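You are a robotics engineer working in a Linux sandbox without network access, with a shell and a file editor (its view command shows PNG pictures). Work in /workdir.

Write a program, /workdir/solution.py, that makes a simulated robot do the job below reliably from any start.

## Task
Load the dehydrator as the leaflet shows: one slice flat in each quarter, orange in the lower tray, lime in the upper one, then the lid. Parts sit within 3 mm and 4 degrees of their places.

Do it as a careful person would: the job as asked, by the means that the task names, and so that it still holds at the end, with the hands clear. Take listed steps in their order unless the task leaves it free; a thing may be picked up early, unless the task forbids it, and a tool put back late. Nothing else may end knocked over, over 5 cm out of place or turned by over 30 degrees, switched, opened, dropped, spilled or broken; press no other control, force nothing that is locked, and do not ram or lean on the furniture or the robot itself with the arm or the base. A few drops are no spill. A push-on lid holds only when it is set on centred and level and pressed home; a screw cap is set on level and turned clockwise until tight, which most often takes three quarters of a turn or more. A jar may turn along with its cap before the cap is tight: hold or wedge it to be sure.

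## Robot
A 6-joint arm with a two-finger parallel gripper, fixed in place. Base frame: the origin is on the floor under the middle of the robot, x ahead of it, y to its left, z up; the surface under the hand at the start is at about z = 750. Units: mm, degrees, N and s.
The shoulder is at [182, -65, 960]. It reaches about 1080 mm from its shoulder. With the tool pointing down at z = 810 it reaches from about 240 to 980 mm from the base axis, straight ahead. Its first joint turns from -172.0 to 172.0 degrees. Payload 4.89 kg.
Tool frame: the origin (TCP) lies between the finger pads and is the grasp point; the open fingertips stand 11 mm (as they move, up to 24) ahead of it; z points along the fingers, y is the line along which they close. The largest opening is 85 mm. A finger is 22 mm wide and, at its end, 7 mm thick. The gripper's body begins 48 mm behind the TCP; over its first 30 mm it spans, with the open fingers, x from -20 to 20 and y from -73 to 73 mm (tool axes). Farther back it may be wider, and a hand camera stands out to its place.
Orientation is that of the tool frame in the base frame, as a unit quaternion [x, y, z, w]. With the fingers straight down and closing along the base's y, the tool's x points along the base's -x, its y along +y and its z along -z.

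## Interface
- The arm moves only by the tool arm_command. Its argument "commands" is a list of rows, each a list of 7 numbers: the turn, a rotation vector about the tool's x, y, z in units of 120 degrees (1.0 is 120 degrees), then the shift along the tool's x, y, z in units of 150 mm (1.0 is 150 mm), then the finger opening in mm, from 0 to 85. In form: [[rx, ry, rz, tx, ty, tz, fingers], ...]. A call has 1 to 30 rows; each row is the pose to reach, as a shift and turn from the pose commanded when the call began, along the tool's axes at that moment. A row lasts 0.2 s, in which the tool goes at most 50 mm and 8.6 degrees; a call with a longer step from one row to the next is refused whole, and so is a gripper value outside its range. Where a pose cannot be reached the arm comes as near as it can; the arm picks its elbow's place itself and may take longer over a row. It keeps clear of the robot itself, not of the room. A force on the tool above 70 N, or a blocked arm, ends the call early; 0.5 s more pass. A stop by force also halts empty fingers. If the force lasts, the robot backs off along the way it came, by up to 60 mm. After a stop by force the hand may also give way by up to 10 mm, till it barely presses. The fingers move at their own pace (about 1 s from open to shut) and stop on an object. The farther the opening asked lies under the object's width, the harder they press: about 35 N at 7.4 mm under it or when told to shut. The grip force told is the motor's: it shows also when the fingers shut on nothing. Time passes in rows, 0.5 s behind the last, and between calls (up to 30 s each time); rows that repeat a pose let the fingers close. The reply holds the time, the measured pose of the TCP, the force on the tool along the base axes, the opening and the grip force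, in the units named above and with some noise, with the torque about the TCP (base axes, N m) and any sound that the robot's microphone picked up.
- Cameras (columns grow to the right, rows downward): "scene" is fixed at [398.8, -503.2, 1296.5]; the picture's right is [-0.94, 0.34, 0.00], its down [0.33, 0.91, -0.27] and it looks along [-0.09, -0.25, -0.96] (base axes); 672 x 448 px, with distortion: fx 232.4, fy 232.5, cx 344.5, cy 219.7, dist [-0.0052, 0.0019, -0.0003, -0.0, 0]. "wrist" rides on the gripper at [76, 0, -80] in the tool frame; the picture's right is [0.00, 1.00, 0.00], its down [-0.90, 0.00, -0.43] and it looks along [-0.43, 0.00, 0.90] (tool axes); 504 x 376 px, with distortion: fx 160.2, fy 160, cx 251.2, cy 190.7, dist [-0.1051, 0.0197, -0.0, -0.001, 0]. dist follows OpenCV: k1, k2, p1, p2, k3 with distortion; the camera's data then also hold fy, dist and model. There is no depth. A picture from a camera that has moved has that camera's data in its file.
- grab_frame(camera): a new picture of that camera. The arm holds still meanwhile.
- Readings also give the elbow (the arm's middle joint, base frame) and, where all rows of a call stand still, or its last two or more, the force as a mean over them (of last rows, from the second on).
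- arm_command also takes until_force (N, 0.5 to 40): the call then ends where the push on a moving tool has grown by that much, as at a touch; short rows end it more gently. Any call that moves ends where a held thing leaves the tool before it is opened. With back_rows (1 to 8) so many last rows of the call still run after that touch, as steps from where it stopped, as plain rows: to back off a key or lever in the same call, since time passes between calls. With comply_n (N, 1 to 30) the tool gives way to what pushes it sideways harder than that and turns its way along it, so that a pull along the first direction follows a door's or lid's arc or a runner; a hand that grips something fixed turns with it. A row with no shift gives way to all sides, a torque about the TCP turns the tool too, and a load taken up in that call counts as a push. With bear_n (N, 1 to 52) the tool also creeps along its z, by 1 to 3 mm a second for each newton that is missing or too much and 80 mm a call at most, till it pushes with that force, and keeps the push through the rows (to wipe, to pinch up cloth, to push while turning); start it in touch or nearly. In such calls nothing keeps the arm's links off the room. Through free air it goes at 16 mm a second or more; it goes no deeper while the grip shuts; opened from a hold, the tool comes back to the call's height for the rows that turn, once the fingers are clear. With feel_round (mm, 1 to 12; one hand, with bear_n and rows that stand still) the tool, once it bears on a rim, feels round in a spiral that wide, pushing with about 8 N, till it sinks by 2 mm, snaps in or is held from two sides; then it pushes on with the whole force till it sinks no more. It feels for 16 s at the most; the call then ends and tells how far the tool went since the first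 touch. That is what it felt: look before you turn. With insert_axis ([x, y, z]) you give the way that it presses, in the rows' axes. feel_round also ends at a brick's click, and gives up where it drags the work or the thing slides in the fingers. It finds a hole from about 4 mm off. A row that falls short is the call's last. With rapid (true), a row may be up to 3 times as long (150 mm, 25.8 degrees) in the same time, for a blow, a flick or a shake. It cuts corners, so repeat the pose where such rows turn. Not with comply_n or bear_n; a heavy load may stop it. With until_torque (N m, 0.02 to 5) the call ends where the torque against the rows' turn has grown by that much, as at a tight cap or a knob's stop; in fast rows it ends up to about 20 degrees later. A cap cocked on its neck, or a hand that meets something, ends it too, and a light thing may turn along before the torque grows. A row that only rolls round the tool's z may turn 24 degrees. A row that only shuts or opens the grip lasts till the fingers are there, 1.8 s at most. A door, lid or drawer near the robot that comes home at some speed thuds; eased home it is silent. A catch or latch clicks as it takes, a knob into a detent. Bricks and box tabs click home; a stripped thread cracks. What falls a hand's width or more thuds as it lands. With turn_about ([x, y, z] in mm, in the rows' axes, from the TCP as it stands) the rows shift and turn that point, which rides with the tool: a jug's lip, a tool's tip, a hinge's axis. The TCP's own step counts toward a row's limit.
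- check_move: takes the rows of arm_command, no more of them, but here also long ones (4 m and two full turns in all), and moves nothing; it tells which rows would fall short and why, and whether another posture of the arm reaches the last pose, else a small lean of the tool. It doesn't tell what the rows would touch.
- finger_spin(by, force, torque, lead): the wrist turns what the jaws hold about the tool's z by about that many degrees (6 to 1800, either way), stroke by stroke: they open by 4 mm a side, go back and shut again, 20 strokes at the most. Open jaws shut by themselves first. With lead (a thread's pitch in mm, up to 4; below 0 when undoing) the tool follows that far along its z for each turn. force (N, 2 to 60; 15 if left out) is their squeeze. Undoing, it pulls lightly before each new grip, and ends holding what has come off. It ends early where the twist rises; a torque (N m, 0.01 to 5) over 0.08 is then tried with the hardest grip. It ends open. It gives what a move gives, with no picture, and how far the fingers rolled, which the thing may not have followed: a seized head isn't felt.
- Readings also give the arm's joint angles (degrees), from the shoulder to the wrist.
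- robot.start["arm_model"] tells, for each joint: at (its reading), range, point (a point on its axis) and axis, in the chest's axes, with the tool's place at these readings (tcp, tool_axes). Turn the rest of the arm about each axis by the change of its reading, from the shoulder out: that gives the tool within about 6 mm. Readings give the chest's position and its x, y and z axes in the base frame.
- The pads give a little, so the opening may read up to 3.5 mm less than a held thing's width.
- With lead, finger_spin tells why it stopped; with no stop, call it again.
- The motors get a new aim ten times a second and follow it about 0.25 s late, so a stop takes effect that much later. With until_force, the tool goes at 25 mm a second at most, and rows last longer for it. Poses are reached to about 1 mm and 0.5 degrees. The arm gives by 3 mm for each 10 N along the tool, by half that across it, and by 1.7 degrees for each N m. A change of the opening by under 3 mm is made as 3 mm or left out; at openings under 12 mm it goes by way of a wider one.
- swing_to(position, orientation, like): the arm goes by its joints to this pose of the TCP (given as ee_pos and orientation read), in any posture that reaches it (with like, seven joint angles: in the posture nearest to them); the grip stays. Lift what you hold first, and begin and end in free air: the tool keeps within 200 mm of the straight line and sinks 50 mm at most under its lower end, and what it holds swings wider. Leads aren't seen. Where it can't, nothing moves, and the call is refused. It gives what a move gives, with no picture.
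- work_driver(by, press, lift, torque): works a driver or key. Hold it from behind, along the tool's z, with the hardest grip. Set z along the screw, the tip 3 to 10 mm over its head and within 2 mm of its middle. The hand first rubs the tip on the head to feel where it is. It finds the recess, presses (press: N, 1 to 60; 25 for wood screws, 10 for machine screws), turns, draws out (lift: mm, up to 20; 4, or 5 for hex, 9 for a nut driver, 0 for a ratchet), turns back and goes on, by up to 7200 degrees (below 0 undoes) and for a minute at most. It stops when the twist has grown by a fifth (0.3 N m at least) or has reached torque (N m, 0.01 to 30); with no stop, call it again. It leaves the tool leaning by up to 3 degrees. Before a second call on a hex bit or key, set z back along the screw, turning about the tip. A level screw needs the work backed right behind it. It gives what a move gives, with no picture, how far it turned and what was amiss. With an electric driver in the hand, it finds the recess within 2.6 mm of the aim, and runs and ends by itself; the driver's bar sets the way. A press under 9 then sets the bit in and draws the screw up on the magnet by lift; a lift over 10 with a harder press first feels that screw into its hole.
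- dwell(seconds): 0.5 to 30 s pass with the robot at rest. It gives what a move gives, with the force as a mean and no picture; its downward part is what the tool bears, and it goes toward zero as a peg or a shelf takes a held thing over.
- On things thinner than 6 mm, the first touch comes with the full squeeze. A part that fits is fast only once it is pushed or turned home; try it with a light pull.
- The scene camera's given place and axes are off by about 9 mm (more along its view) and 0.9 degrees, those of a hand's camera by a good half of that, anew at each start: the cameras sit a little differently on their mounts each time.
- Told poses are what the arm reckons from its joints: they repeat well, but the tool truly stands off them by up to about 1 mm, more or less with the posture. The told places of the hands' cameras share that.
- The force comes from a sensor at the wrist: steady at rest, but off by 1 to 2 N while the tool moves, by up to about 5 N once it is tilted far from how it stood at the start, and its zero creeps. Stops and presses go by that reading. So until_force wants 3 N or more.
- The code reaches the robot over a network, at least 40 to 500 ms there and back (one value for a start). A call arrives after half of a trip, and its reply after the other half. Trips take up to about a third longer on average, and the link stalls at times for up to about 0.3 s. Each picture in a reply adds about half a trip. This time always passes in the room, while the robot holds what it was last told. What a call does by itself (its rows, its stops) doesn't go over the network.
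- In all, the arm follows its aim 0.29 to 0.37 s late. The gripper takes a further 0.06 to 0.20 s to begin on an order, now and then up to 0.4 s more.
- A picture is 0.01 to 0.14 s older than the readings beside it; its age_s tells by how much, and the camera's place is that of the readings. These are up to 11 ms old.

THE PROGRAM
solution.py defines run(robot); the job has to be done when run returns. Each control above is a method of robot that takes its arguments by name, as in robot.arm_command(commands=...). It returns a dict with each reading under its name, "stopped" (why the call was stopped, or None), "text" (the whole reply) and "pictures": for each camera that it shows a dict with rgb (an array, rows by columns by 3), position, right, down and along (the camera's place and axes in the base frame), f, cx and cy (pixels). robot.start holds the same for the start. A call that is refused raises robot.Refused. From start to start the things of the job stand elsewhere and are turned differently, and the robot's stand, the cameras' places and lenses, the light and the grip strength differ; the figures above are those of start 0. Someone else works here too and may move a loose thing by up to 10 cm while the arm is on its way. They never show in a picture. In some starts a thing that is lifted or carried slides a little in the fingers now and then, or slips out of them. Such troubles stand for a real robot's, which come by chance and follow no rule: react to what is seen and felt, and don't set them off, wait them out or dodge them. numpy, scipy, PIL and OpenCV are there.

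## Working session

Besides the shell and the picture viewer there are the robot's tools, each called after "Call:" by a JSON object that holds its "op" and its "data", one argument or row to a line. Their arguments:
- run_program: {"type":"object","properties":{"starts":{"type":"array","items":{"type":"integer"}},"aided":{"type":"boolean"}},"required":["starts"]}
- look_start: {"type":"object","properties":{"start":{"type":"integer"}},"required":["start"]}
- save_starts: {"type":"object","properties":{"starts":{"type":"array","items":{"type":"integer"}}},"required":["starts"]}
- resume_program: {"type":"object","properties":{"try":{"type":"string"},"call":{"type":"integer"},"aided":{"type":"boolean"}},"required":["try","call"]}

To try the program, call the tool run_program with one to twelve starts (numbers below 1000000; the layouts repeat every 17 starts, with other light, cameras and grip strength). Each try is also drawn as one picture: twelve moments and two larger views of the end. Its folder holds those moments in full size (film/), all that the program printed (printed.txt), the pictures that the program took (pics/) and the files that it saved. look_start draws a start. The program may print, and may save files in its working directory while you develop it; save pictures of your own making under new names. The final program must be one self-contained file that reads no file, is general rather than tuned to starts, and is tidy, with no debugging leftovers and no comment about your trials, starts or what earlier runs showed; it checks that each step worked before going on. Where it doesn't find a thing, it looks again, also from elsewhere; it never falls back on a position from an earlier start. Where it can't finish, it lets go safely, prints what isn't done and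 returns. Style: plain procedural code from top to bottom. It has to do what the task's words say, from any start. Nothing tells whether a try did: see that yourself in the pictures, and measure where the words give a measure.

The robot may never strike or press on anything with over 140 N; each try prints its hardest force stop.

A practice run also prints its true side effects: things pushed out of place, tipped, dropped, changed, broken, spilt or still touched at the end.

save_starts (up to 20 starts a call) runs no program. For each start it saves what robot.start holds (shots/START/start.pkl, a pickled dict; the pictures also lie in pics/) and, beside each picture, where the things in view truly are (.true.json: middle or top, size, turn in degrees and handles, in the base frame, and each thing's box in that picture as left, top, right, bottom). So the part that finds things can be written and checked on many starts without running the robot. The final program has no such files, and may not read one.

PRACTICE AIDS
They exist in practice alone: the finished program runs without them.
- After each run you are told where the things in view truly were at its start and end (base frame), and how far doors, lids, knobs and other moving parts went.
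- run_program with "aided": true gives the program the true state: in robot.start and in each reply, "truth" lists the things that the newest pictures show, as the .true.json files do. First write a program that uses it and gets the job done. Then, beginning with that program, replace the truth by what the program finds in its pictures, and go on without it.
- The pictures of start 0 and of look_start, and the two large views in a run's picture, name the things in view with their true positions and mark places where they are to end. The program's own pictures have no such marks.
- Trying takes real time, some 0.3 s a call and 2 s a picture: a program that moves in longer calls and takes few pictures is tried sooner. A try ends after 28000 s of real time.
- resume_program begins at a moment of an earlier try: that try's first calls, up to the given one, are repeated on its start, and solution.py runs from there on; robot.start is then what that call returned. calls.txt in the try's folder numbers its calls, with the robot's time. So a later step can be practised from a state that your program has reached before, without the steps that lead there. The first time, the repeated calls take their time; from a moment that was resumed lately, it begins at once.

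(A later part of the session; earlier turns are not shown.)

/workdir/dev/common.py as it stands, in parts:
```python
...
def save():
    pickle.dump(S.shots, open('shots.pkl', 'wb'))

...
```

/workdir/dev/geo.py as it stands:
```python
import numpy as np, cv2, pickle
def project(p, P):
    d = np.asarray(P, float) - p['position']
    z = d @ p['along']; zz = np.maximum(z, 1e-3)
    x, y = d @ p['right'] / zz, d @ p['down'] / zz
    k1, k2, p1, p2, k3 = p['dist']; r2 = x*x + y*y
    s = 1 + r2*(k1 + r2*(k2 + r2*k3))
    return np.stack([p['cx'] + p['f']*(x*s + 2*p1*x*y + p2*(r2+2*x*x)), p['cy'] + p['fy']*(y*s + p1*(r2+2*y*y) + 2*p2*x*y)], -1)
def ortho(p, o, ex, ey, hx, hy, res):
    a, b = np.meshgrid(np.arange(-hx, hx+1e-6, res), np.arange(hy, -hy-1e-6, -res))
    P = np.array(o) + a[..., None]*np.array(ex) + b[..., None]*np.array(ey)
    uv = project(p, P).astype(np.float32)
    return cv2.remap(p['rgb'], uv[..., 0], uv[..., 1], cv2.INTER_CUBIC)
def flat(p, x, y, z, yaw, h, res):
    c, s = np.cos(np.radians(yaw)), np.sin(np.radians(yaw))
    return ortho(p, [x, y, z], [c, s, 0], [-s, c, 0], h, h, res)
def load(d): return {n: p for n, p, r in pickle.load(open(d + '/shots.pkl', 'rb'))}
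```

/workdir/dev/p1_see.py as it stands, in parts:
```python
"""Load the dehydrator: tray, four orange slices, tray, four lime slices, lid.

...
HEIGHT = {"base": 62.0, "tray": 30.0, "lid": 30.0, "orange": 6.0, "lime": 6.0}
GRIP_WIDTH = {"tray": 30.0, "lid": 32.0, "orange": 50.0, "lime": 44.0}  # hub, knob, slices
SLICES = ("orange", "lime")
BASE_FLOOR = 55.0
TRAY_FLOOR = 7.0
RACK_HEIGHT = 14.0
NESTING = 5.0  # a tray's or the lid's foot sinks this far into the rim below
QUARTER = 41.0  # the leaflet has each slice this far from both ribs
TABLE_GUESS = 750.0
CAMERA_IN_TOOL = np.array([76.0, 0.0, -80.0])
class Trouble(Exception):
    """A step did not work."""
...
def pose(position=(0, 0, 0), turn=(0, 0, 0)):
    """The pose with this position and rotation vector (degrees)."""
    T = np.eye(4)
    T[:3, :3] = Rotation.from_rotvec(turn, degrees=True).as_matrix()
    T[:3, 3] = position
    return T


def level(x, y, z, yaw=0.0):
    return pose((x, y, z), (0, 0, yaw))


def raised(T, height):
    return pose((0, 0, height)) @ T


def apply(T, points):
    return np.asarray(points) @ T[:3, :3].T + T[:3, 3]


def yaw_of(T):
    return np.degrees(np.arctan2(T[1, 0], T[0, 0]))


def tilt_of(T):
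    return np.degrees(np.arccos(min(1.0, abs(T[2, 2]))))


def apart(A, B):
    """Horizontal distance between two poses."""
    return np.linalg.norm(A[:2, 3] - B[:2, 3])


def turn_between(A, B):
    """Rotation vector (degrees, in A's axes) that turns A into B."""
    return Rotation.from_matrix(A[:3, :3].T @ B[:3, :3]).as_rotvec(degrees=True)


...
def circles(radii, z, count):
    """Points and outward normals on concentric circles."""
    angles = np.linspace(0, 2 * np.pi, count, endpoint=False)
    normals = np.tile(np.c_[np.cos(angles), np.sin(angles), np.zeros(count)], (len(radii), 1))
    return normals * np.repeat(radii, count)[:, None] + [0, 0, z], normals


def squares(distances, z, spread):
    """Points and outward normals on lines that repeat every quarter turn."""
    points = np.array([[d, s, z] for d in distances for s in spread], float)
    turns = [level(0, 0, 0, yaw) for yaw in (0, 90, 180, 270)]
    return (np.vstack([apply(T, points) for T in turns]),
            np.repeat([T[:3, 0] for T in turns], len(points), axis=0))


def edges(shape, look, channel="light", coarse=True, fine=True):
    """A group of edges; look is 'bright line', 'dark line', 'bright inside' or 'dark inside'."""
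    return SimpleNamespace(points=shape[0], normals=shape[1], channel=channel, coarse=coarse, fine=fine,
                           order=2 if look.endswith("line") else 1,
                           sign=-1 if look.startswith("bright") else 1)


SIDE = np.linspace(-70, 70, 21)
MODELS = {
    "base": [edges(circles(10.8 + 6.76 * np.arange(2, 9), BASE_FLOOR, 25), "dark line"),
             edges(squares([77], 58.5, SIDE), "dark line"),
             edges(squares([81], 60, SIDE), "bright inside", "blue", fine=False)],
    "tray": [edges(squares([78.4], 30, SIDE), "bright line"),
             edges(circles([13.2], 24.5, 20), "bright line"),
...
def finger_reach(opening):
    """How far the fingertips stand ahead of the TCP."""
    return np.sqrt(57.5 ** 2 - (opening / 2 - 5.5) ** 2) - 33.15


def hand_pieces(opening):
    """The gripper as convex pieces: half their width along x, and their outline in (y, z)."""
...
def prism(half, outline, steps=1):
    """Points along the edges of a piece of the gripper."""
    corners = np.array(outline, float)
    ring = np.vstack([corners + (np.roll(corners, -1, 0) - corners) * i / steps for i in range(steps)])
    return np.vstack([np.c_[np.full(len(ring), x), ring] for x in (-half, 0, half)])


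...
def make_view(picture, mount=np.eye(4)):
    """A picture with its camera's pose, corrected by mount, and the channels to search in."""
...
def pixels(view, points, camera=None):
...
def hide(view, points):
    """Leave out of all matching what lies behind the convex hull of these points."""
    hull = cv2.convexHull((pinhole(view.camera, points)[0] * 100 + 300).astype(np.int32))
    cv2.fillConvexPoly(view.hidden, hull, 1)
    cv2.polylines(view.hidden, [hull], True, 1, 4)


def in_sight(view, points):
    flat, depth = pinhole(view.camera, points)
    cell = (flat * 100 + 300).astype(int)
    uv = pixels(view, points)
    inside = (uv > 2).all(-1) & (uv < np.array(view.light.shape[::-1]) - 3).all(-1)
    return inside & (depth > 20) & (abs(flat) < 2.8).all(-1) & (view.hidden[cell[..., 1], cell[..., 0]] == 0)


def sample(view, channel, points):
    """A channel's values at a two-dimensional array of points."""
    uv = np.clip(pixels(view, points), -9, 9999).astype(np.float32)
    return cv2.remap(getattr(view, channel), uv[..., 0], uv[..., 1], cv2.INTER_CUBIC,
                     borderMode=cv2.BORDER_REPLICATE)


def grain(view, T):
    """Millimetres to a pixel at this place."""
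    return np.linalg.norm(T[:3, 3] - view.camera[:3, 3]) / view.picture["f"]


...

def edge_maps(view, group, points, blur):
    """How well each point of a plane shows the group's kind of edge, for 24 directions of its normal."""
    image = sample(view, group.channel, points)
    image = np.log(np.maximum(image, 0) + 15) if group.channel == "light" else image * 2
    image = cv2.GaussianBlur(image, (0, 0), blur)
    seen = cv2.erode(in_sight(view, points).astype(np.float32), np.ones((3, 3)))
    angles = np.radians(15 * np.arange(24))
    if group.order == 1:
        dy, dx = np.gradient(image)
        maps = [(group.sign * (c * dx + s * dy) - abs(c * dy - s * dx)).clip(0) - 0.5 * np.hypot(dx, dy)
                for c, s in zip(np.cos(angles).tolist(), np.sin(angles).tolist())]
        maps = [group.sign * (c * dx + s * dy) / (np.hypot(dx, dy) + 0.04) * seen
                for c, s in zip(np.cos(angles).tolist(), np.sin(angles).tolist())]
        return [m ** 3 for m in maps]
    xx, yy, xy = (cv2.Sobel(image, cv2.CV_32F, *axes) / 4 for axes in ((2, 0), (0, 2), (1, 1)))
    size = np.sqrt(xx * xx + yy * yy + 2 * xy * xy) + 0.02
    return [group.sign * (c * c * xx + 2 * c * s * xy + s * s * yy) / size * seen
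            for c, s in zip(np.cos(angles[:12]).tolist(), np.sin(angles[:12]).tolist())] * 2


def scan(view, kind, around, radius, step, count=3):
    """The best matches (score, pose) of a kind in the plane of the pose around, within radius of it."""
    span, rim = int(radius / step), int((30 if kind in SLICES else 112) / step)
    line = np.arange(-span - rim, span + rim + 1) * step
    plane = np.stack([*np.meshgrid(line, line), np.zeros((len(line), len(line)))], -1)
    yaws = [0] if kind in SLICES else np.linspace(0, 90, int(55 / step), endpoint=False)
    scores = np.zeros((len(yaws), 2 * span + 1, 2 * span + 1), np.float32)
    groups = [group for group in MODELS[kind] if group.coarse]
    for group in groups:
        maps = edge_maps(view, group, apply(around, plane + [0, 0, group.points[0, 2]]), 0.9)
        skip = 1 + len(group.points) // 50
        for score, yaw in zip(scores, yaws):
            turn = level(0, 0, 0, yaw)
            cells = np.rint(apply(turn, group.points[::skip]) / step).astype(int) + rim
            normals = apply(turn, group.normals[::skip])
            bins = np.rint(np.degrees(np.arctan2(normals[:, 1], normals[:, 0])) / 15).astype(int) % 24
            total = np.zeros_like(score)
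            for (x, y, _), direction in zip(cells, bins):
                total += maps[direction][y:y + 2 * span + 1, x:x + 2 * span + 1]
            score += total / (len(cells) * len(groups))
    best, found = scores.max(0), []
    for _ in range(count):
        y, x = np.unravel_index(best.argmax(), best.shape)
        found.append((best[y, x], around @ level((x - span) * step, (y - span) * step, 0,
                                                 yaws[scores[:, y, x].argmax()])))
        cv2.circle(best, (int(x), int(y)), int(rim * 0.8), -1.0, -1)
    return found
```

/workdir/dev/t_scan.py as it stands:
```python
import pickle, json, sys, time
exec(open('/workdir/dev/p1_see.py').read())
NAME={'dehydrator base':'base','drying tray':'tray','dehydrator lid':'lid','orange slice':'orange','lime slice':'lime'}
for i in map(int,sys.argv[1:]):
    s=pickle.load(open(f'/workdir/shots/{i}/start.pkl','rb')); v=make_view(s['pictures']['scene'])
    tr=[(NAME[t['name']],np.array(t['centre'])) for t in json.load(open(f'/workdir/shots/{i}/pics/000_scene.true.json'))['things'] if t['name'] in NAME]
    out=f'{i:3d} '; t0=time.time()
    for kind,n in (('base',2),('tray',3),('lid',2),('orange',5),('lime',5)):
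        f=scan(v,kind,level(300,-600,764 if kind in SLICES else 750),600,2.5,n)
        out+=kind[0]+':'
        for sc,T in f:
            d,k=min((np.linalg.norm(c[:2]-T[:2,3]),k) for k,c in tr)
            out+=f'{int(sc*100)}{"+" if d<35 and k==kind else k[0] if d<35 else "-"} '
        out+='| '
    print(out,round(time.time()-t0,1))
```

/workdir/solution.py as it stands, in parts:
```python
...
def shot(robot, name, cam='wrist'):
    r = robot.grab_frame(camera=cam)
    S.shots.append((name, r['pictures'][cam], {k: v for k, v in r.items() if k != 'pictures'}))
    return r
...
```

View /tmp/a.png

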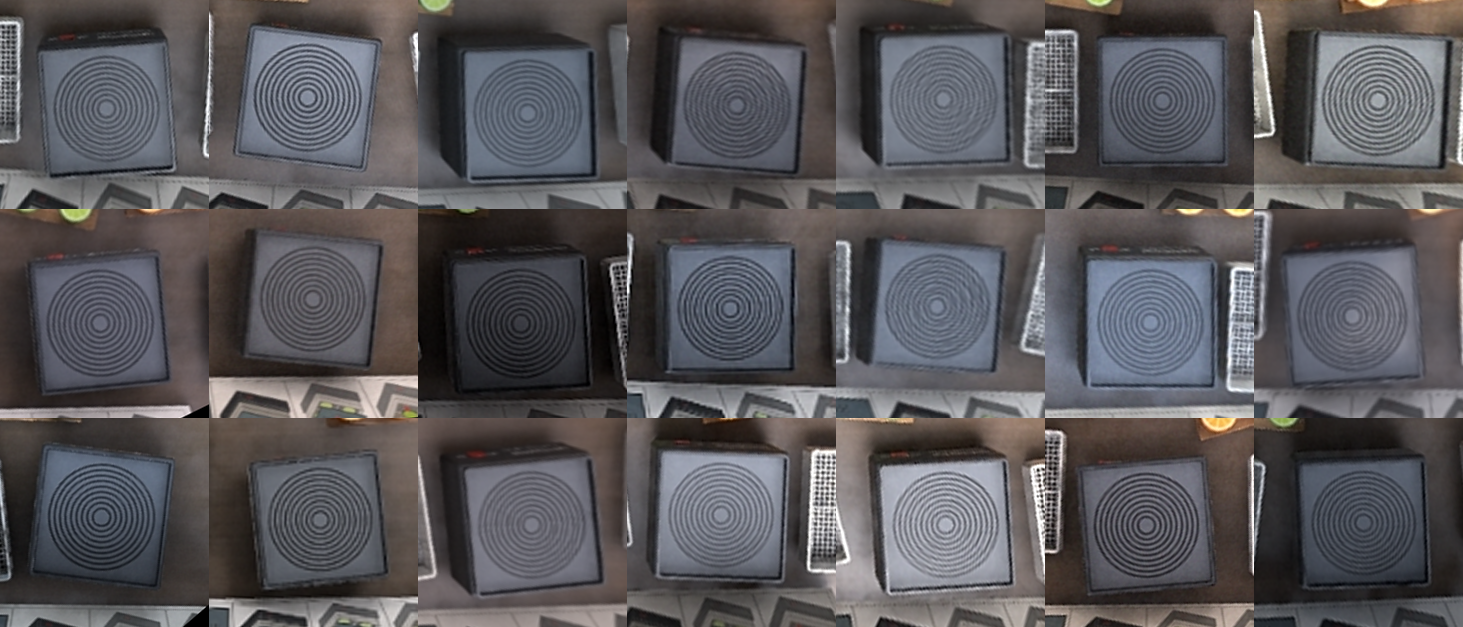

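```bash
cd /workdir/dev; python3 - <<'EOF'
s=open('p1_see.py').read()
s=s.replace('''    """A group of edges; look is 'bright line', 'dark line', 'bright inside' or 'dark inside'."""
    return SimpleNamespace(points=shape[0], normals=shape[1], channel=channel, coarse=coarse, fine=fine,
                           order=2 if look.endswith("line") else 1,
                           sign=-1 if look.startswith("bright") else 1)''','''    """Edges that look like a bright or dark line, like stripes, or like a step that is bright or dark inside."""
    return SimpleNamespace(points=shape[0], normals=shape[1], channel=channel, coarse=coarse, fine=fine,
                           order=1 if look.endswith("inside") else 2,
                           sign={"bright": -1, "dark": 1, "stripes": 0}[look.split()[0]])''')
s=s.replace('''    "base": [edges(circles(10.8 + 6.76 * np.arange(2, 9), BASE_FLOOR, 25), "dark line"),
             edges(squares([77], 58.5, SIDE), "dark line"),
             edges(squares([81], 60, SIDE), "bright inside", "blue", fine=False)],''','''    "base": [edges(circles(10.8 + 6.76 * np.arange(2, 9), BASE_FLOOR, 25), "dark line", coarse=False),
             edges(circles([20, 33, 46, 59], BASE_FLOOR, 23), "stripes", fine=False),
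             edges(squares([77], 58.5, SIDE), "dark line"),
             edges(squares([76], 57, SIDE), "bright inside", fine=False)],''')
a=s.index('    angles = np.radians(15 * np.arange(24))'); b=s.index('def scan(')
s=s[:a]+'''    normals = [(float(np.cos(angle)), float(np.sin(angle))) for angle in np.radians(15 * np.arange(24))]
    if group.order == 1:
        dy, dx = np.gradient(image)
        scale = group.sign * seen / (np.hypot(dx, dy) + 0.03)
        maps = [(c * dx + s * dy) * scale for c, s in normals]
        return [m * m * m for m in maps]
    xx, yy, xy = (cv2.Sobel(image, cv2.CV_32F, *axes) / 4 for axes in ((2, 0), (0, 2), (1, 1)))
    scale = seen / (np.sqrt(xx * xx + yy * yy + 2 * xy * xy) + 0.012)
    maps = [(c * c * xx + 2 * c * s * xy + s * s * yy) * scale for c, s in normals[:12]]
    if group.sign == 0:
        return [1.5 * cv2.blur(abs(maps[i]) - abs(maps[i - 6]), (3, 3)) for i in range(12)] * 2
    return [group.sign * m for m in maps] * 2


'''+s[b:]
s=s.replace("def edge_maps(view, group, points, blur):","def edge_maps(view, group, points):").replace("(0, 0), blur)","(0, 0), 0.8)").replace("]]), 0.9)","]]))")
open('p1_see.py','w').write(s)
EOF
sed -i 's/600,2.5,n/600,2.0,n/; s/,(.orange.,5),(.lime.,5))/)/' t_scan.py; python3 t_scan.py $(seq 0 18) > /tmp/o1 & python3 t_scan.py $(seq 19 36) > /tmp/o2; wait; cat /tmp/o1 /tmp/o2
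```

```text
  0 b:58+ 33- | t:93+ 91+ 36- | l:53+ 27t |  4.6
  1 b:73+ 52l | t:88+ 69+ 40- | l:48+ 29- |  4.1
  2 b:50l 50+ | t:88+ 71+ 39- | l:58+ 24t |  3.7
  3 b:52+ 51l | t:82+ 81+ 34- | l:52+ 22t |  4.0
  4 b:55l 45+ | t:82+ 72+ 36- | l:42+ 21t |  3.8
  5 b:64+ 55- | t:94+ 84+ 35- | l:52+ 29b |  3.4
  6 b:55l 53+ | t:58+ 52- 35- | l:44+ 26- |  4.2
  7 b:67+ 52l | t:90+ 76+ 35- | l:51+ 26- |  5.0
  8 b:60+ 51l | t:91+ 85+ 33- | l:53+ 25b |  4.7
  9 b:54+ 48l | t:71+ 66+ 36- | l:35+ 29t |  4.1
 10 b:63+ 56l | t:85+ 85+ 36- | l:63+ 23b |  4.3
 11 b:63+ 48l | t:91+ 81+ 36- | l:47+ 19b |  3.6
 12 b:56+ 52l | t:88+ 74+ 39- | l:50+ 25- |  3.9
 13 b:44+ 37t | t:76+ 70+ 37- | l:34+ 24t |  4.0
 14 b:78+ 59l | t:89+ 62+ 35- | l:55+ 29- |  4.1
 15 b:72+ 47- | t:73+ 63+ 36- | l:54+ 25b |  4.2
 16 b:59+ 55l | t:87+ 75+ 37- | l:41+ 26t |  4.4
 17 b:28- 27- | t:59+ 58+ 40- | l:18+ 15- |  3.8
 18 b:52l 45+ | t:87+ 75+ 37- | l:46+ 23t |  4.2
 19 b:61l 59+ | t:93+ 90+ 35- | l:57+ 26b |  4.4
 20 b:51+ 38l | t:72+ 38l 37- | l:41+ 27t |  4.2
 21 b:55+ 39- | t:80+ 69+ 37- | l:55+ 24b |  3.8
 22 b:64+ 56l | t:94+ 77+ 38- | l:60+ 25b |  4.6
 23 b:63+ 30l | t:76+ 76+ 38- | l:30+ 23t |  3.5
 24 b:55l 49+ | t:70+ 52+ 36- | l:52+ 26t |  3.8
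 25 b:69+ 39l | t:88+ 73+ 41- | l:58+ 25t |  4.0
 26 b:60+ 53l | t:87+ 83+ 38- | l:46+ 28- |  4.1
 27 b:64+ 40l | t:78+ 74+ 34b | l:52+ 22- |  4.4
 28 b:56+ 55l | t:95+ 81+ 39- | l:50+ 25b |  4.4
 29 b:23- 20- | t:50+ 46- 36- | l:15- 15- |  3.2
 30 b:59+ 59l | t:89+ 84+ 35- | l:53+ 29b |  3.6
 31 b:79+ 60l | t:92+ 37- 35- | l:56+ 27- |  4.4
 32 b:60l 56+ | t:90+ 78+ 38- | l:58+ 26t |  4.4
 33 b:26- 25+ | t:52+ 49+ 39- | l:15- 15- |  4.3
 34 b:56+ 53l | t:86+ 78+ 38l | l:54+ 28t |  3.8
 35 b:63+ 59l | t:77+ 76+ 35- | l:50+ 29t |  4.0
 36 b:74+ 43t | t:85+ 71+ 40- | l:39+ 26t |  4.0
```

```bash
cd /workdir/dev; python3 -c "
from geo import *
import json
from PIL import Image
T=[]
for i in (17,29,33,6):
    s=pickle.load(open(f'../shots/{i}/start.pkl','rb')); p=s['pictures']['scene']
    print(i,{k:v for k,v in p.items() if k!='rgb'})
    im=flat(p,330,-650,780,0,500,1.4)[150:550].copy()
    for t in json.load(open(f'../shots/{i}/pics/000_scene.true.json'))['things']:
        c=t['centre']; cv2.circle(im,(int((c[0]+170)/1.4),int((-150-c[1])/1.4-150)),4,(255,0,0),-1)
    T.append(im)
Image.fromarray(np.vstack([np.hstack(T[:2]),np.hstack(T[2:])])).save('/tmp/a.png')
import collections
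print(collections.Counter((c,pickle.load(open(f'../shots/{i}/start.pkl','rb'))['pictures'][c].get('model')) for i in range(37) for c in ('scene','wrist')))
print(set((str(pickle.load(open(f'../shots/{i}/start.pkl','rb'))['pictures']['wrist']['dist']),pickle.load(open(f'../shots/{i}/start.pkl','rb'))['pictures']['wrist']['f']) for i in range(37)))
"
```

```text
17 {'position': array([ 396.1,  638.4, 1465. ]), 'right': array([-0.9492,  0.3146,  0.    ]), 'down': array([ 0.0919,  0.2775, -0.9563]), 'along': array([-0.3008, -0.9078, -0.2923]), 'f': 346.0, 'cx': 344.5, 'cy': 219.7, 'fy': 346.1, 'dist': array([-0.0052,  0.0019, -0.0003, -0.    ,  0.    ]), 'model': 'radial', 'age_s': 0.065}
29 {'position': array([ 402.1,  637.4, 1300.3]), 'right': array([-0.9866, -0.1633,  0.    ]), 'down': array([ 0.0031, -0.0188, -0.9998]), 'along': array([ 0.1632, -0.9864,  0.0191]), 'f': 295.5, 'cx': 344.5, 'cy': 219.7, 'fy': 295.7, 'dist': array([-0.0052,  0.0019, -0.0003, -0.    ,  0.    ]), 'model': 'radial', 'age_s': 0.031}
33 {'position': array([ 403.5,  637.7, 1308.4]), 'right': array([-0.9612, -0.276 ,  0.    ]), 'down': array([-0.0081,  0.0283, -0.9996]), 'along': array([ 0.2759, -0.9607, -0.0294]), 'f': 342.8, 'cx': 344.5, 'cy': 219.7, 'fy': 342.9, 'dist': array([-0.0052,  0.0019, -0.0003, -0.    ,  0.    ]), 'model': 'radial', 'age_s': 0.016}
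6 {'position': array([  52.9, -651.5, 1296.3]), 'right': array([-0.4624, -0.8867,  0.    ]), 'down': array([-0.858 ,  0.4474, -0.2524]), 'along': array([ 0.2238, -0.1167, -0.9676]), 'f': 232.4, 'cx': 344.5, 'cy': 219.7, 'fy': 232.5, 'dist': array([-0.0052,  0.0019, -0.0003, -0.    ,  0.    ]), 'model': 'radial', 'age_s': 0.094}
Counter({('scene', 'radial'): 37, ('wrist', 'radial'): 37})
{('[-0.1051  0.0197 -0.     -0.001   0.    ]', 160.2)}
```

View /tmp/a.png

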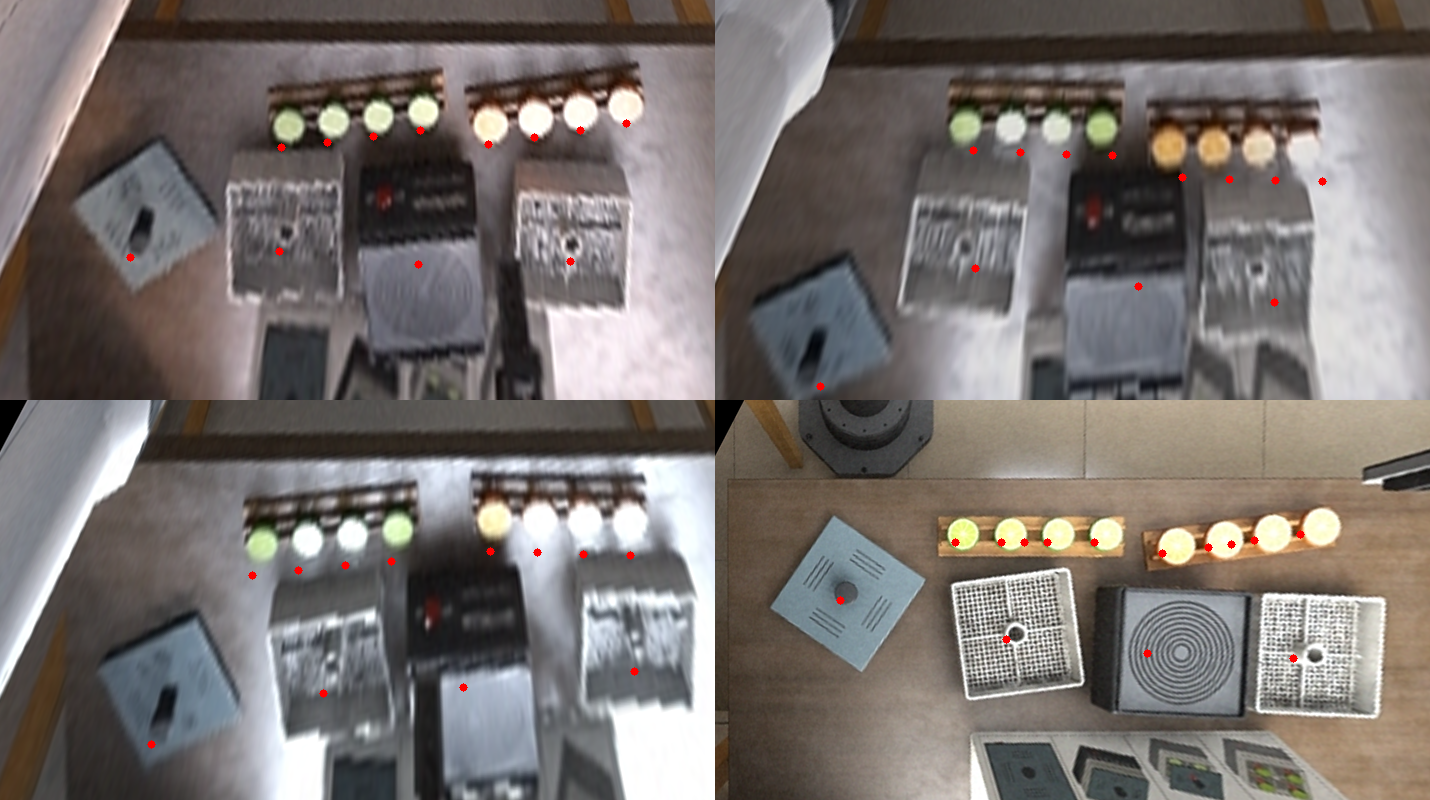

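```bash
cd /workdir/dev; sed -i '/^from scipy.optimize/d' p1_see.py; cat > p2_fit.py <<'EOF'


def measure(view, kind, T, window):
    """Search across each edge of the model, window mm to either side, for the picture's edge."""
    size = grain(view, T)
    step = size / 4
    points, normals, places, across, looked_at = [], [], [], [], 0
    for group in (group for group in MODELS[kind] if group.fine):
        visible = in_sight(view, apply(T, group.points))
        if not visible.any():
            continue
        looked_at += visible.sum()
        P, N = group.points[visible], group.normals[visible]
        tangent = np.cross(N, [0, 0, 1])
        sigma = max(0.85 * size, 0.55 * group.order) / step
        inner, margin = int(max(window, size) / step) + 1, int(3 * sigma)
        offsets = np.arange(-inner - margin, inner + margin + 1) * step
        lines = P[:, None] + offsets[:, None] * N[:, None]
        values = np.mean([sample(view, group.channel, apply(T, lines + side * tangent[:, None]))
                          for side in (-1.2, 0, 1.2)], 0)
        mean = values.mean(1, keepdims=True)
        response = gaussian_filter1d((values - mean) / (mean + 15), sigma, order=group.order)
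        response = group.sign * sigma ** group.order * response[:, margin:-margin]
        peak = response.argmax(1)
        good = (peak > 0) & (peak < 2 * inner) & (response.max(1) > 0.012)
        before, at, after = (response[good, peak[good] + i] for i in (-1, 0, 1))
        shift = (peak[good] - inner + 0.5 * (before - after) / (before - 2 * at + after - 1e-9)) * step
        edge = P[good] + shift[:, None] * N[good]
        place = pixels(view, apply(T, edge))
        along = pixels(view, apply(T, edge + tangent[good])) - place
        points.append(P[good])
        normals.append(N[good])
        places.append(place)
        across.append(along[:, ::-1] * [1, -1] / (np.linalg.norm(along, axis=1, keepdims=True) + 1e-9))
    return SimpleNamespace(view=view, looked_at=looked_at,
                           points=np.vstack(points + [np.zeros((0, 3))]),
                           normals=np.vstack(normals + [np.zeros((0, 3))]),
                           places=np.vstack(places + [np.zeros((0, 2))]),
                           across=np.vstack(across + [np.zeros((0, 2))]))


def misfit(marks, T, growth=0.0, camera=None):
    """Pixels between the measured edges and the model at T."""
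    model = pixels(marks.view, apply(T, marks.points + growth * marks.normals), camera)
    return ((model - marks.places) * marks.across).sum(1)


def solve(errors, slack, x):
    """Robust least squares from x on; slack tells how far each unknown may be expected to leave zero."""
    prior = 0.25 / np.square(slack)
    for scale in (4, 2, 1, 0.6, 0.4, 0.4, 0.4):
        e = errors(x)
        J = np.stack([(errors(x + nudge) - e) * 1e3 for nudge in np.eye(len(x)) * 1e-3], 1)
        weighted = J.T / (1 + (e / scale) ** 2)
        x = x - np.linalg.solve(weighted @ J + np.diag(prior), weighted @ e + prior * x)
    return x


def fit(views, kind, guess, rise=0.05, tilt=0.02, windows=(3.0, 2.0, 2.0)):
    """Refine a thing's pose. It may rise (mm) and tilt (degrees) about this much from the guess."""
    round_one = kind in SLICES
    slack = [20, 20, rise, tilt, tilt, 0.01 if round_one else 10, 0.5 if round_one else 0.01]
    x = np.zeros(7)

    def errors(x):
        return np.concatenate([misfit(m, guess @ pose(x[:3], x[3:6]), x[6]) for m in marks])

    for window in windows:
        marks = [measure(view, kind, guess @ pose(x[:3], x[3:6]), window) for view in views]
        x = solve(errors, slack, x)
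    everything = len(views) * sum(len(group.points) for group in MODELS[kind] if group.fine)
    looked_at = max(sum(m.looked_at for m in marks), 0.35 * everything)
    quality = (abs(errors(x)) < 0.6).sum() / looked_at if abs(x[6]) < 1.3 else 0.0
    return SimpleNamespace(kind=kind, pose=guess @ pose(x[:3], x[3:6]), quality=quality, marks=marks)


def fruit(view, T, kind):
    """Whether the colour at this pose is that of this kind of slice; in glare the rind still shows it."""
    points = apply(T, circles(GRIP_WIDTH[kind] / 2 - np.array([0, 0.7, 1.4, 6, 9, 12]), 6, 24)[0])
    points = points[in_sight(view, points)]
    if len(points) < 40:
        return False
    rgb = sample(view, "rgb", points[None])[0].clip(0, 255)
    red, green, blue = rgb.T
    yellow = (np.maximum(red, green) - blue) / (rgb.max(1) + 20)
    strongest = yellow >= np.quantile(yellow, 0.8)
    redness = np.mean((red - green)[strongest] / (rgb.max(1)[strongest] + 20))
    return yellow[strongest].mean() > 0.15 and (redness > 0) == (kind == "orange")


def is_there(thing):
    if thing.quality < 0.55:
        return False
    return thing.kind not in SLICES or any(fruit(m.view, thing.pose, thing.kind) for m in thing.marks)


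def spot(view, kind, around, radius, heights, count=2, **freedom):
    """The things of a kind that a close view shows near a place, at these heights, best first."""
    step = float(np.clip(grain(view, around), 1.25, 2.0))
    matches = [match for z in heights
               for match in scan(view, kind, level(*around[:2, 3], z), radius, step, count)]
    fits = [fit([view], kind, T, **freedom) for score, T in matches if score > 0.2]
    found = []
    for thing in sorted(filter(is_there, fits), key=lambda thing: -thing.quality):
        if all(apart(thing.pose, other.pose) > 20 for other in found):
            found.append(thing)
    return found


def glimpse(view, kinds, around, radius, table):
    """Rough poses of the loose things that a far view shows, best first."""
    least = {"base": 0.38, "tray": 0.46, "lid": 0.29, "orange": 0.38, "lime": 0.38}
    found = []
    for kind in kinds:
        z = table + (RACK_HEIGHT if kind in SLICES else 0)
        for score, T in scan(view, kind, level(*around[:2, 3], z), radius, 2.0, 10 if kind in SLICES else 3):
            room = 30 if kind in SLICES else 110
            taken = any(apart(T, other.pose) < room for other in found)
            if score > least[kind] and not taken and (kind not in SLICES or fruit(view, T, kind)):
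                found.append(SimpleNamespace(kind=kind, pose=T, quality=score))
    return found
EOF
cat > p3_arm.py <<'EOF'


# ---------------------------------------------------------------- the arm

def note(job, reply):
    """Take over the readings of a reply."""
    job.hand = np.eye(4)
    job.hand[:3, :3] = Rotation.from_quat(reply["orientation"]).as_matrix()
    job.hand[:3, 3] = reply["ee_pos"]
    job.width, job.squeeze = reply["gripper_width"], reply["grip_force"]


def arm_sizes(start):
    """The lengths that decide what the arm reaches, from its model."""
    model = start["arm_model"]
    points, axes = np.array(model["point"]), np.array(model["axis"])
    links = [np.linalg.norm(np.cross(points[j] - points[i], axes[1])) for i, j in ((1, 3), (3, 4))]
    return SimpleNamespace(shoulder=points[0] + start["chest position"], length=sum(links),
                           sideways=(points[6] - points[0]) @ axes[1],
                           wrist=(points[5] - points[6]) @ axes[5],
                           tool=(model["tcp"] - points[5]) @ axes[6])


def posture(job, T):
    """For a tool pose: the arm's spare reach (mm), and the angles of its first and last joints."""
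    arm = job.arm
    centre = T[:3, 3] - arm.tool * T[:3, 2] - arm.shoulder
    swing = np.arctan2(centre[1], centre[0]) - np.arcsin(min(1.0, arm.sideways / np.hypot(*centre[:2])))
    hinge = np.cross([-np.sin(swing), np.cos(swing), 0], T[:3, 2])
    hinge /= np.linalg.norm(hinge) + 1e-9
    wrist = centre + arm.wrist * hinge
    spare = arm.length - np.hypot(wrist @ [np.cos(swing), np.sin(swing), 0], wrist[2])
    return spare, np.degrees(swing), np.degrees(np.arctan2(-hinge @ T[:3, 1], hinge @ T[:3, 0]))


def reachable(job, T):
    spare, _, roll = posture(job, T)
    return spare > 9 and -120 < roll < 168


def twist(job, A, B):
    """The turn about the vertical from tool pose A to B that keeps the last joint in its range."""
    (_, swing_a, roll_a), (_, swing_b, roll_b) = posture(job, A), posture(job, B)
    return (swing_b - swing_a + 180) % 360 - 180 - (roll_b - roll_a)


def pointing_down(yaw, lean=0.0):
    """The tool with its camera towards yaw, and its fingers leaning that way by lean."""
    return level(0, 0, 0, yaw) @ pose(turn=(180, 0, 0)) @ pose(turn=(0, lean, 0))


def holds(job):
    return job.squeeze > 1.2 and abs(job.width - GRIP_WIDTH[job.held.kind]) < 5


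def move(job, goal, step=45.0, feel=None):
    """Move the tool straight to a pose. With feel (N) it stops at a touch, and tells whether it did."""
    for _ in range(4):
        shift = (goal[:3, 3] - job.hand[:3, 3]) @ job.hand[:3, :3]
        turn = turn_between(job.hand, goal)
        count = int(max(np.linalg.norm(shift) / step, np.linalg.norm(turn) / 8)) + 1
        whole = np.r_[turn / 120, shift / 150]
        rows = [(whole * i / count).tolist() + [job.opening] for i in range(1, min(count, 30) + 1)]
        reply = job.robot.arm_command(commands=rows, **({"until_force": feel} if feel else {}))
        note(job, reply)
        if job.held and not holds(job):
            raise Trouble(f"the {job.held.kind} slipped out of the fingers")
        if reply["stopped"] and feel:
            return True
        if reply["stopped"]:
            raise Trouble(f"the arm was stopped: {reply['stopped']}")
        if np.linalg.norm(goal[:3, 3] - job.hand[:3, 3]) < 4:
            return False
    raise Trouble("the arm did not reach its aim")


def set_fingers(job, opening):
    job.opening = float(opening)
    note(job, job.robot.arm_command(commands=[[0.0] * 6 + [job.opening]] * 2))


def safe_height(job):
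    """Everything on the worktop lies well below this."""
    return max([job.table + HEIGHT["base"]]
               + [thing.pose[2, 3] + HEIGHT[thing.kind] + 80 * np.sin(np.radians(tilt_of(thing.pose)))
                  for thing in job.stack + job.loose]) + 18


def lifted(job, T, load=None):
    """The tool pose above T at which the fingertips, and a thing held at load, are at a safe height."""
    lowest = apply(T, [[x, 0, 24] for x in (-11, 11)])[:, 2].min()
    if load:
        half = GRIP_WIDTH[load.kind] / 2 if load.kind in SLICES else 80
        corners = [[x, y, 0] for x in (-half, half) for y in (-half, half)]
        lowest = min(lowest, apply(T @ load.pose, corners)[:, 2].min())
    return raised(T, max(0.0, safe_height(job) - lowest))


def travel(job, goal):
    """Go up, across and to a place above the goal, clear of the things and of the leaflet behind the base."""
    step = 25.0 if job.held else 45.0
    start, end = lifted(job, job.hand, job.held), lifted(job, goal, job.held)
    if start[2, 3] > job.hand[2, 3] + 5:
        move(job, start, step)
    stops = []
    for T in (start, end):
        behind = (T[:3, 3] - job.stack[0].pose[:3, 3]) @ job.inwards - 45 if job.stack else 0
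        if behind > 10 and apart(start, end) > 200:
            stops.append(pose(-behind * job.inwards) @ T)
    turn = twist(job, start, end)
    if abs(turn) > 150:
        half = level(0, 0, 0, turn / 2) @ start
        half[:3, 3] = (start[:3, 3] + end[:3, 3]) / 2
        stops.insert(len(stops) // 2, half)
    for T in stops + [end]:
        move(job, T, step)


def take_view(job):
    """A picture from the hand's camera, without the gripper in it."""
    view = make_view(job.robot.grab_frame(camera="wrist")["pictures"]["wrist"], job.mount)
    for half, outline in hand_pieces(job.width):
        hide(view, apply(job.hand, prism(half, outline)))
    return view


def look_down(job, T, distance, shift=(0, 0, 0), heading=None):
    """Take a picture with the camera this far above T and, as far as reach allows, towards heading."""
    heading = yaw_of(job.hand) if heading is None else heading
    options = []
    for lean in (0, 8, 16, 24, 32, 40):
        for turn in range(-180, 180, 15):
            H = pointing_down(heading + turn, lean)
            ahead = 0.7 * distance * np.tan(np.radians(6 - lean)) * level(0, 0, 0, heading + turn)[:3, 0]
            H[:3, 3] = T[:3, 3] + [0, 0, distance] + shift + ahead - H[:3, :3] @ CAMERA_IN_TOOL
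            H = lifted(job, H, job.held)
            if reachable(job, H):
                options.append((lean + 0.3 * abs(turn), H))
    if not options:
        raise Trouble("a place that has to be looked at is out of reach")
    if not job.held:
        job.opening = 85.0
    travel(job, min(options, key=lambda option: option[0])[1])
    if not job.held and job.width < 83:
        set_fingers(job, 85)
    return take_view(job)


# ---------------------------------------------------------------- choosing a grip

def blocks(thing):
    """A thing as upright blocks: pose, half sizes, corner radius and height."""
    T = thing.pose
    if thing.kind in SLICES:
        return [(T, (0, 0), GRIP_WIDTH[thing.kind] / 2, 6)]
    if thing.kind == "base":
        return [(T, (81, 81), 4, BASE_FLOOR + 2)]
    if thing.kind == "lid":
        return [(T, (80, 80), 0, 9), (T, (0, 0), 16, 30)]
    walls = [(T @ level(0, 0, 0, yaw) @ level(78.5, 0, 0), (1.5, 80), 0, 30) for yaw in (0, 90, 180, 270)]
    return walls + [(T, (0, 0), 15, 24.5), (T, (77, 1.5), 0, 12), (T, (1.5, 77), 0, 12)]


def hand_points(opening):
    """Points on the hand, and the room that each should be given."""
    camera = [CAMERA_IN_TOOL + [x, y, z] for x in (-22, 0, 22) for y in (-24, 0, 24) for z in (-30, 14)]
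    body = [circles([42], z, 16)[0] for z in (-66, -90, -120, -150)]
    pieces = hand_pieces(opening)
    pieces += [(10, [(y, -72), (y, -100)]) for y in (-68, 68)]
    points = np.vstack([prism(half, outline, 4) for half, outline in pieces] + [camera] + body)
    return points, np.clip(0.2 * (finger_reach(opening) - 25 - points[:, 2]), 0, 7)


def clearance(T, hand, obstacles):
    """The least room (mm) that the hand has when it comes down to T."""
    points, margins = apply(T, hand[0]), hand[1]
    least = 50.0
    for B, half, radius, top in obstacles:
        local = (points - B[:3, 3]) @ B[:3, :3]
        outside = abs(local[:, :2]) - half
        beside = np.linalg.norm(outside.clip(0), axis=1) + outside.max(1).clip(max=0) - radius
        least = min(least, np.maximum(beside - margins, 2 * (local[:, 2] - top - margins)).min())
    return least


def grip_on(kind, yaw, lean):
    """The tool's pose in a thing's frame: on the hub above the ribs, on the knob, or on a slice's rind."""
    G = pointing_down(yaw, lean)
    corner = {"tray": 13.5, "lid": 11.0}.get(kind, -2.0)  # height of the fingertips' lowest corner
    off_centre = np.clip(0.3 * lean, -6, 6)
    tip = corner + (11 - abs(off_centre)) * np.sin(np.radians(abs(lean)))
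    G[:3, 3] = [0, 0, tip] - G[:3, :3] @ [-off_centre, 0, finger_reach(GRIP_WIDTH[kind])]
    return G


def grip_options(job, kind, T, lean, opening, obstacles, yaws):
    """(cost, yaw, tool pose) of the grips that reach a thing at T and touch nothing else."""
    hand = hand_points(opening)
    near = [block for block in obstacles if apart(block[0], T) < 270]
    options = []
    for yaw in yaws:
        G = grip_on(kind, yaw, lean)
        H = T @ G
        load = SimpleNamespace(kind=kind, pose=np.linalg.inv(G))
        if reachable(job, H) and reachable(job, lifted(job, H, load)):
            room = clearance(H, hand, near)
            if room > 0.3:
                options.append((12 * max(0.0, 4 - room), yaw, H))
    return options


def obstacles_besides(job, thing):
    return [block for other in job.stack + job.loose if other is not thing for block in blocks(other)]


def place_for(job, kind, target, yaw, lean, grip, obstacles):
    """(cost, tool pose) of the best way to set a thing, gripped from tool pose grip, down on its target."""
    yaws = np.arange(0, 360, 15) if kind in SLICES else yaw + np.arange(0, 360, 90)
    options = grip_options(job, kind, target, lean, release_opening(kind), obstacles, yaws)
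    return min(((cost + 0.05 * abs(twist(job, grip, H)), H) for cost, _, H in options),
               key=lambda option: option[0], default=None)


def release_opening(kind):
    return GRIP_WIDTH[kind] + (4.5 if kind in SLICES else 12)


def plan(job, thing, target):
    """Choose how to grip a thing so that it can be taken from where it is and set down on its target."""
    kind = thing.kind
    obstacles = obstacles_besides(job, thing)
    row = job.rows.get(kind)
    best = None
    for lean in (0, 6, 12, 18, 24, 30, 36, 42, -8, -16, -24, -32):
        for spare in (12, 6) if kind in SLICES else (18,):
            toll = abs(lean) * (1.5 if lean < 0 else 1) + (10 if spare == 6 else 0)
            if (best and best.cost < toll) or (kind in SLICES and abs(lean) > 30):
                continue
            opening = GRIP_WIDTH[kind] + spare
            picks = []
            for cost, yaw, H in grip_options(job, kind, thing.pose, lean, opening, obstacles, range(0, 360, 5)):
                cost += toll + 0.03 * abs(twist(job, job.hand, H)) + 0.04 * abs(posture(job, H)[2] - 100)
                if row is not None:  # across the rack the fingers pass beside its rails
                    cost += min(8.0, 20 * abs(H[:3, 1] @ row))
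                picks.append((cost, yaw, H))
            for cost, yaw, H in sorted(picks, key=lambda option: option[0])[:3 if kind in SLICES else 20]:
                place = place_for(job, kind, target, yaw, lean, H, obstacles)
                if place and (not best or cost + place[0] < best.cost):
                    best = SimpleNamespace(cost=cost + place[0], pick=H, place=place[1], opening=opening)
    if not best:
        raise Trouble(f"the fingers cannot get at the {kind}")
    return best
EOF
cat > p4_job.py <<'EOF'


# ---------------------------------------------------------------- looking round

KINDS = ("tray", "lid", "base", "orange", "lime")


def long_way(things):
    """The horizontal direction in which these things are spread out most."""
    places = np.array([thing.pose[:3, 3] * [1, 1, 0] for thing in things])
    return np.linalg.svd(places - places.mean(0))[2][0]


def set_work_area(job, things):
    """The things stand in a row; inwards points across it, away from the robot."""
    job.middle = level(*np.mean([thing.pose[:2, 3] for thing in things], 0), job.table)
    outwards = job.middle[:3, 3] * [1, 1, 0] / np.linalg.norm(job.middle[:2, 3])
    across = np.cross(long_way(things), [0, 0, 1]) if len(things) > 1 else outwards
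    job.inwards = across * np.sign(across @ outwards) if abs(across @ outwards) > 0.5 else outwards


def first_glance(job):
    """Find the work area in the pictures of the start."""
    things = []
    for camera, picture in job.robot.start["pictures"].items():
        seen = glimpse(make_view(picture), ("tray",), job.hand, 1000, job.table)
        things += [thing for thing in seen[:2] if reachable_distance(job, thing.pose)
                   and all(apart(thing.pose, other.pose) > 120 for other in things)]
    things = sorted(things, key=lambda thing: -thing.quality)[:2]
    if not things:
        things = [SimpleNamespace(pose=level(*job.hand[:2, 3] / np.hypot(*job.hand[:2, 3]) * 750, job.table))]
    set_work_area(job, things)


def reachable_distance(job, T):
    return 300 < np.linalg.norm(T[:2, 3] - job.arm.shoulder[:2]) < 1120


def survey(job, attempt):
    """Look over the worktop, each attempt from another place, and renew the list of loose things."""
    side, distance, turn = [(0, 350, 0), (-250, 300, 0), (250, 300, 0), (0, 270, -60),
                            (-480, 330, -30), (480, 330, 0)][attempt % 6]
    T = pose(side * np.cross(job.inwards, [0, 0, 1]) - 30 * job.inwards) @ job.middle
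    T[:2, 3] *= min(1.0, 830 / np.hypot(*T[:2, 3]))
    heading = np.degrees(np.arctan2(-job.inwards[1], -job.inwards[0])) + turn
    view = look_down(job, T, distance, heading=heading)
    seen = [thing for thing in glimpse(view, KINDS, T, 600, job.table) if reachable_distance(job, thing.pose)
            and not (job.stack and apart(thing.pose, job.stack[0].pose) < 100)]
    for thing in seen:
        remember(job, thing)
    for kind in SLICES:
        row = [thing for thing in seen if thing.kind == kind]
        if len(row) >= 3:
            job.rows[kind] = long_way(row[:4])
    return seen


def remember(job, thing):
    """Put a thing on the list of loose things, in place of what was thought to be there."""
    room = 20 if thing.kind in SLICES else 100
    job.loose = [other for other in job.loose
                 if (other.kind in SLICES) != (thing.kind in SLICES) or apart(other.pose, thing.pose) > room]
    job.loose.append(thing)


def forget(job, thing):
    job.loose = [other for other in job.loose if other is not thing]


def top_of(thing):
    return raised(level(*thing.pose[:3, 3]), HEIGHT[thing.kind])


def examine(job, guess):
    """Look closely where a thing is thought to be. Gives the nearest one of its kind, measured, or None."""
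    kind = guess.kind
    forget(job, guess)
    for _ in range(3):
        view = look_down(job, top_of(guess), 170 if kind in SLICES else 190)
        if kind in SLICES:
            heights = {job.table, job.table + RACK_HEIGHT, round(guess.pose[2, 3])}
            found = spot(view, kind, guess.pose, 125, heights, 5, rise=3, tilt=8)
            found = [thing for thing in found if not is_placed(job, thing)]
        else:
            heights = guess.pose[2, 3] + np.array([0] if job.calibrated else [-12, -6, 0, 6, 12])
            found = spot(view, kind, guess.pose, 125, heights, rise=10, tilt=5)
        if not found:
            return None
        for other in found:
            remember(job, other)
        thing = min(found, key=lambda other: apart(other.pose, guess.pose))
        forget(job, thing)
        if apart(thing.pose, guess.pose) < 30:
            break
        guess = thing
    if kind in SLICES:
        second = look_down(job, top_of(thing), 150, -70 * level(0, 0, 0, yaw_of(job.hand))[:3, 0] * -1)
        thing = fit([view, second], kind, thing.pose, rise=10, tilt=15, windows=(5.0, 3.0, 2.0, 2.0))
        if not is_there(thing):
            return examine_again(job, guess)
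    if tilt_of(thing.pose) < (4 if kind in SLICES else 1):
        thing.pose = level(*thing.pose[:3, 3], yaw_of(thing.pose))
    remember(job, thing)
    return thing


def examine_again(job, guess):
    return None


def find(job, kind, rank):
    """A loose thing of this kind, measured closely; the one that ranks lowest is tried first."""
    for attempt in range(7):
        for _ in range(5):
            guesses = [thing for thing in job.loose if thing.kind == kind]
            thing = guesses and examine(job, min(guesses, key=rank))
            if thing:
                return thing
        survey(job, attempt)
    raise Trouble(f"no {kind} was found")


def calibrate(job):
    """Find the base, feel the height of its floor, and learn from it how the camera sits on the hand."""
    base = find(job, "base", lambda thing: -thing.quality)
    heading = np.degrees(np.arctan2(-job.inwards[1], -job.inwards[0]))
    fits = []
    for turn, distance, shift in ((0, 190, (0, 90, 0)), (0, 190, (0, -90, 0)), (45, 160, (0, 0, 0)),
                                  (-45, 260, (0, 0, 0)), (-100, 170, (0, 0, 0))):
        shift = apply(level(0, 0, 0, heading), shift)
        view = look_down(job, top_of(base), distance, shift, heading + turn)
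        found = spot(view, "base", base.pose, 30, base.pose[2, 3] + np.array([-5, 0, 5]), 1, rise=10, tilt=2)
        if found:
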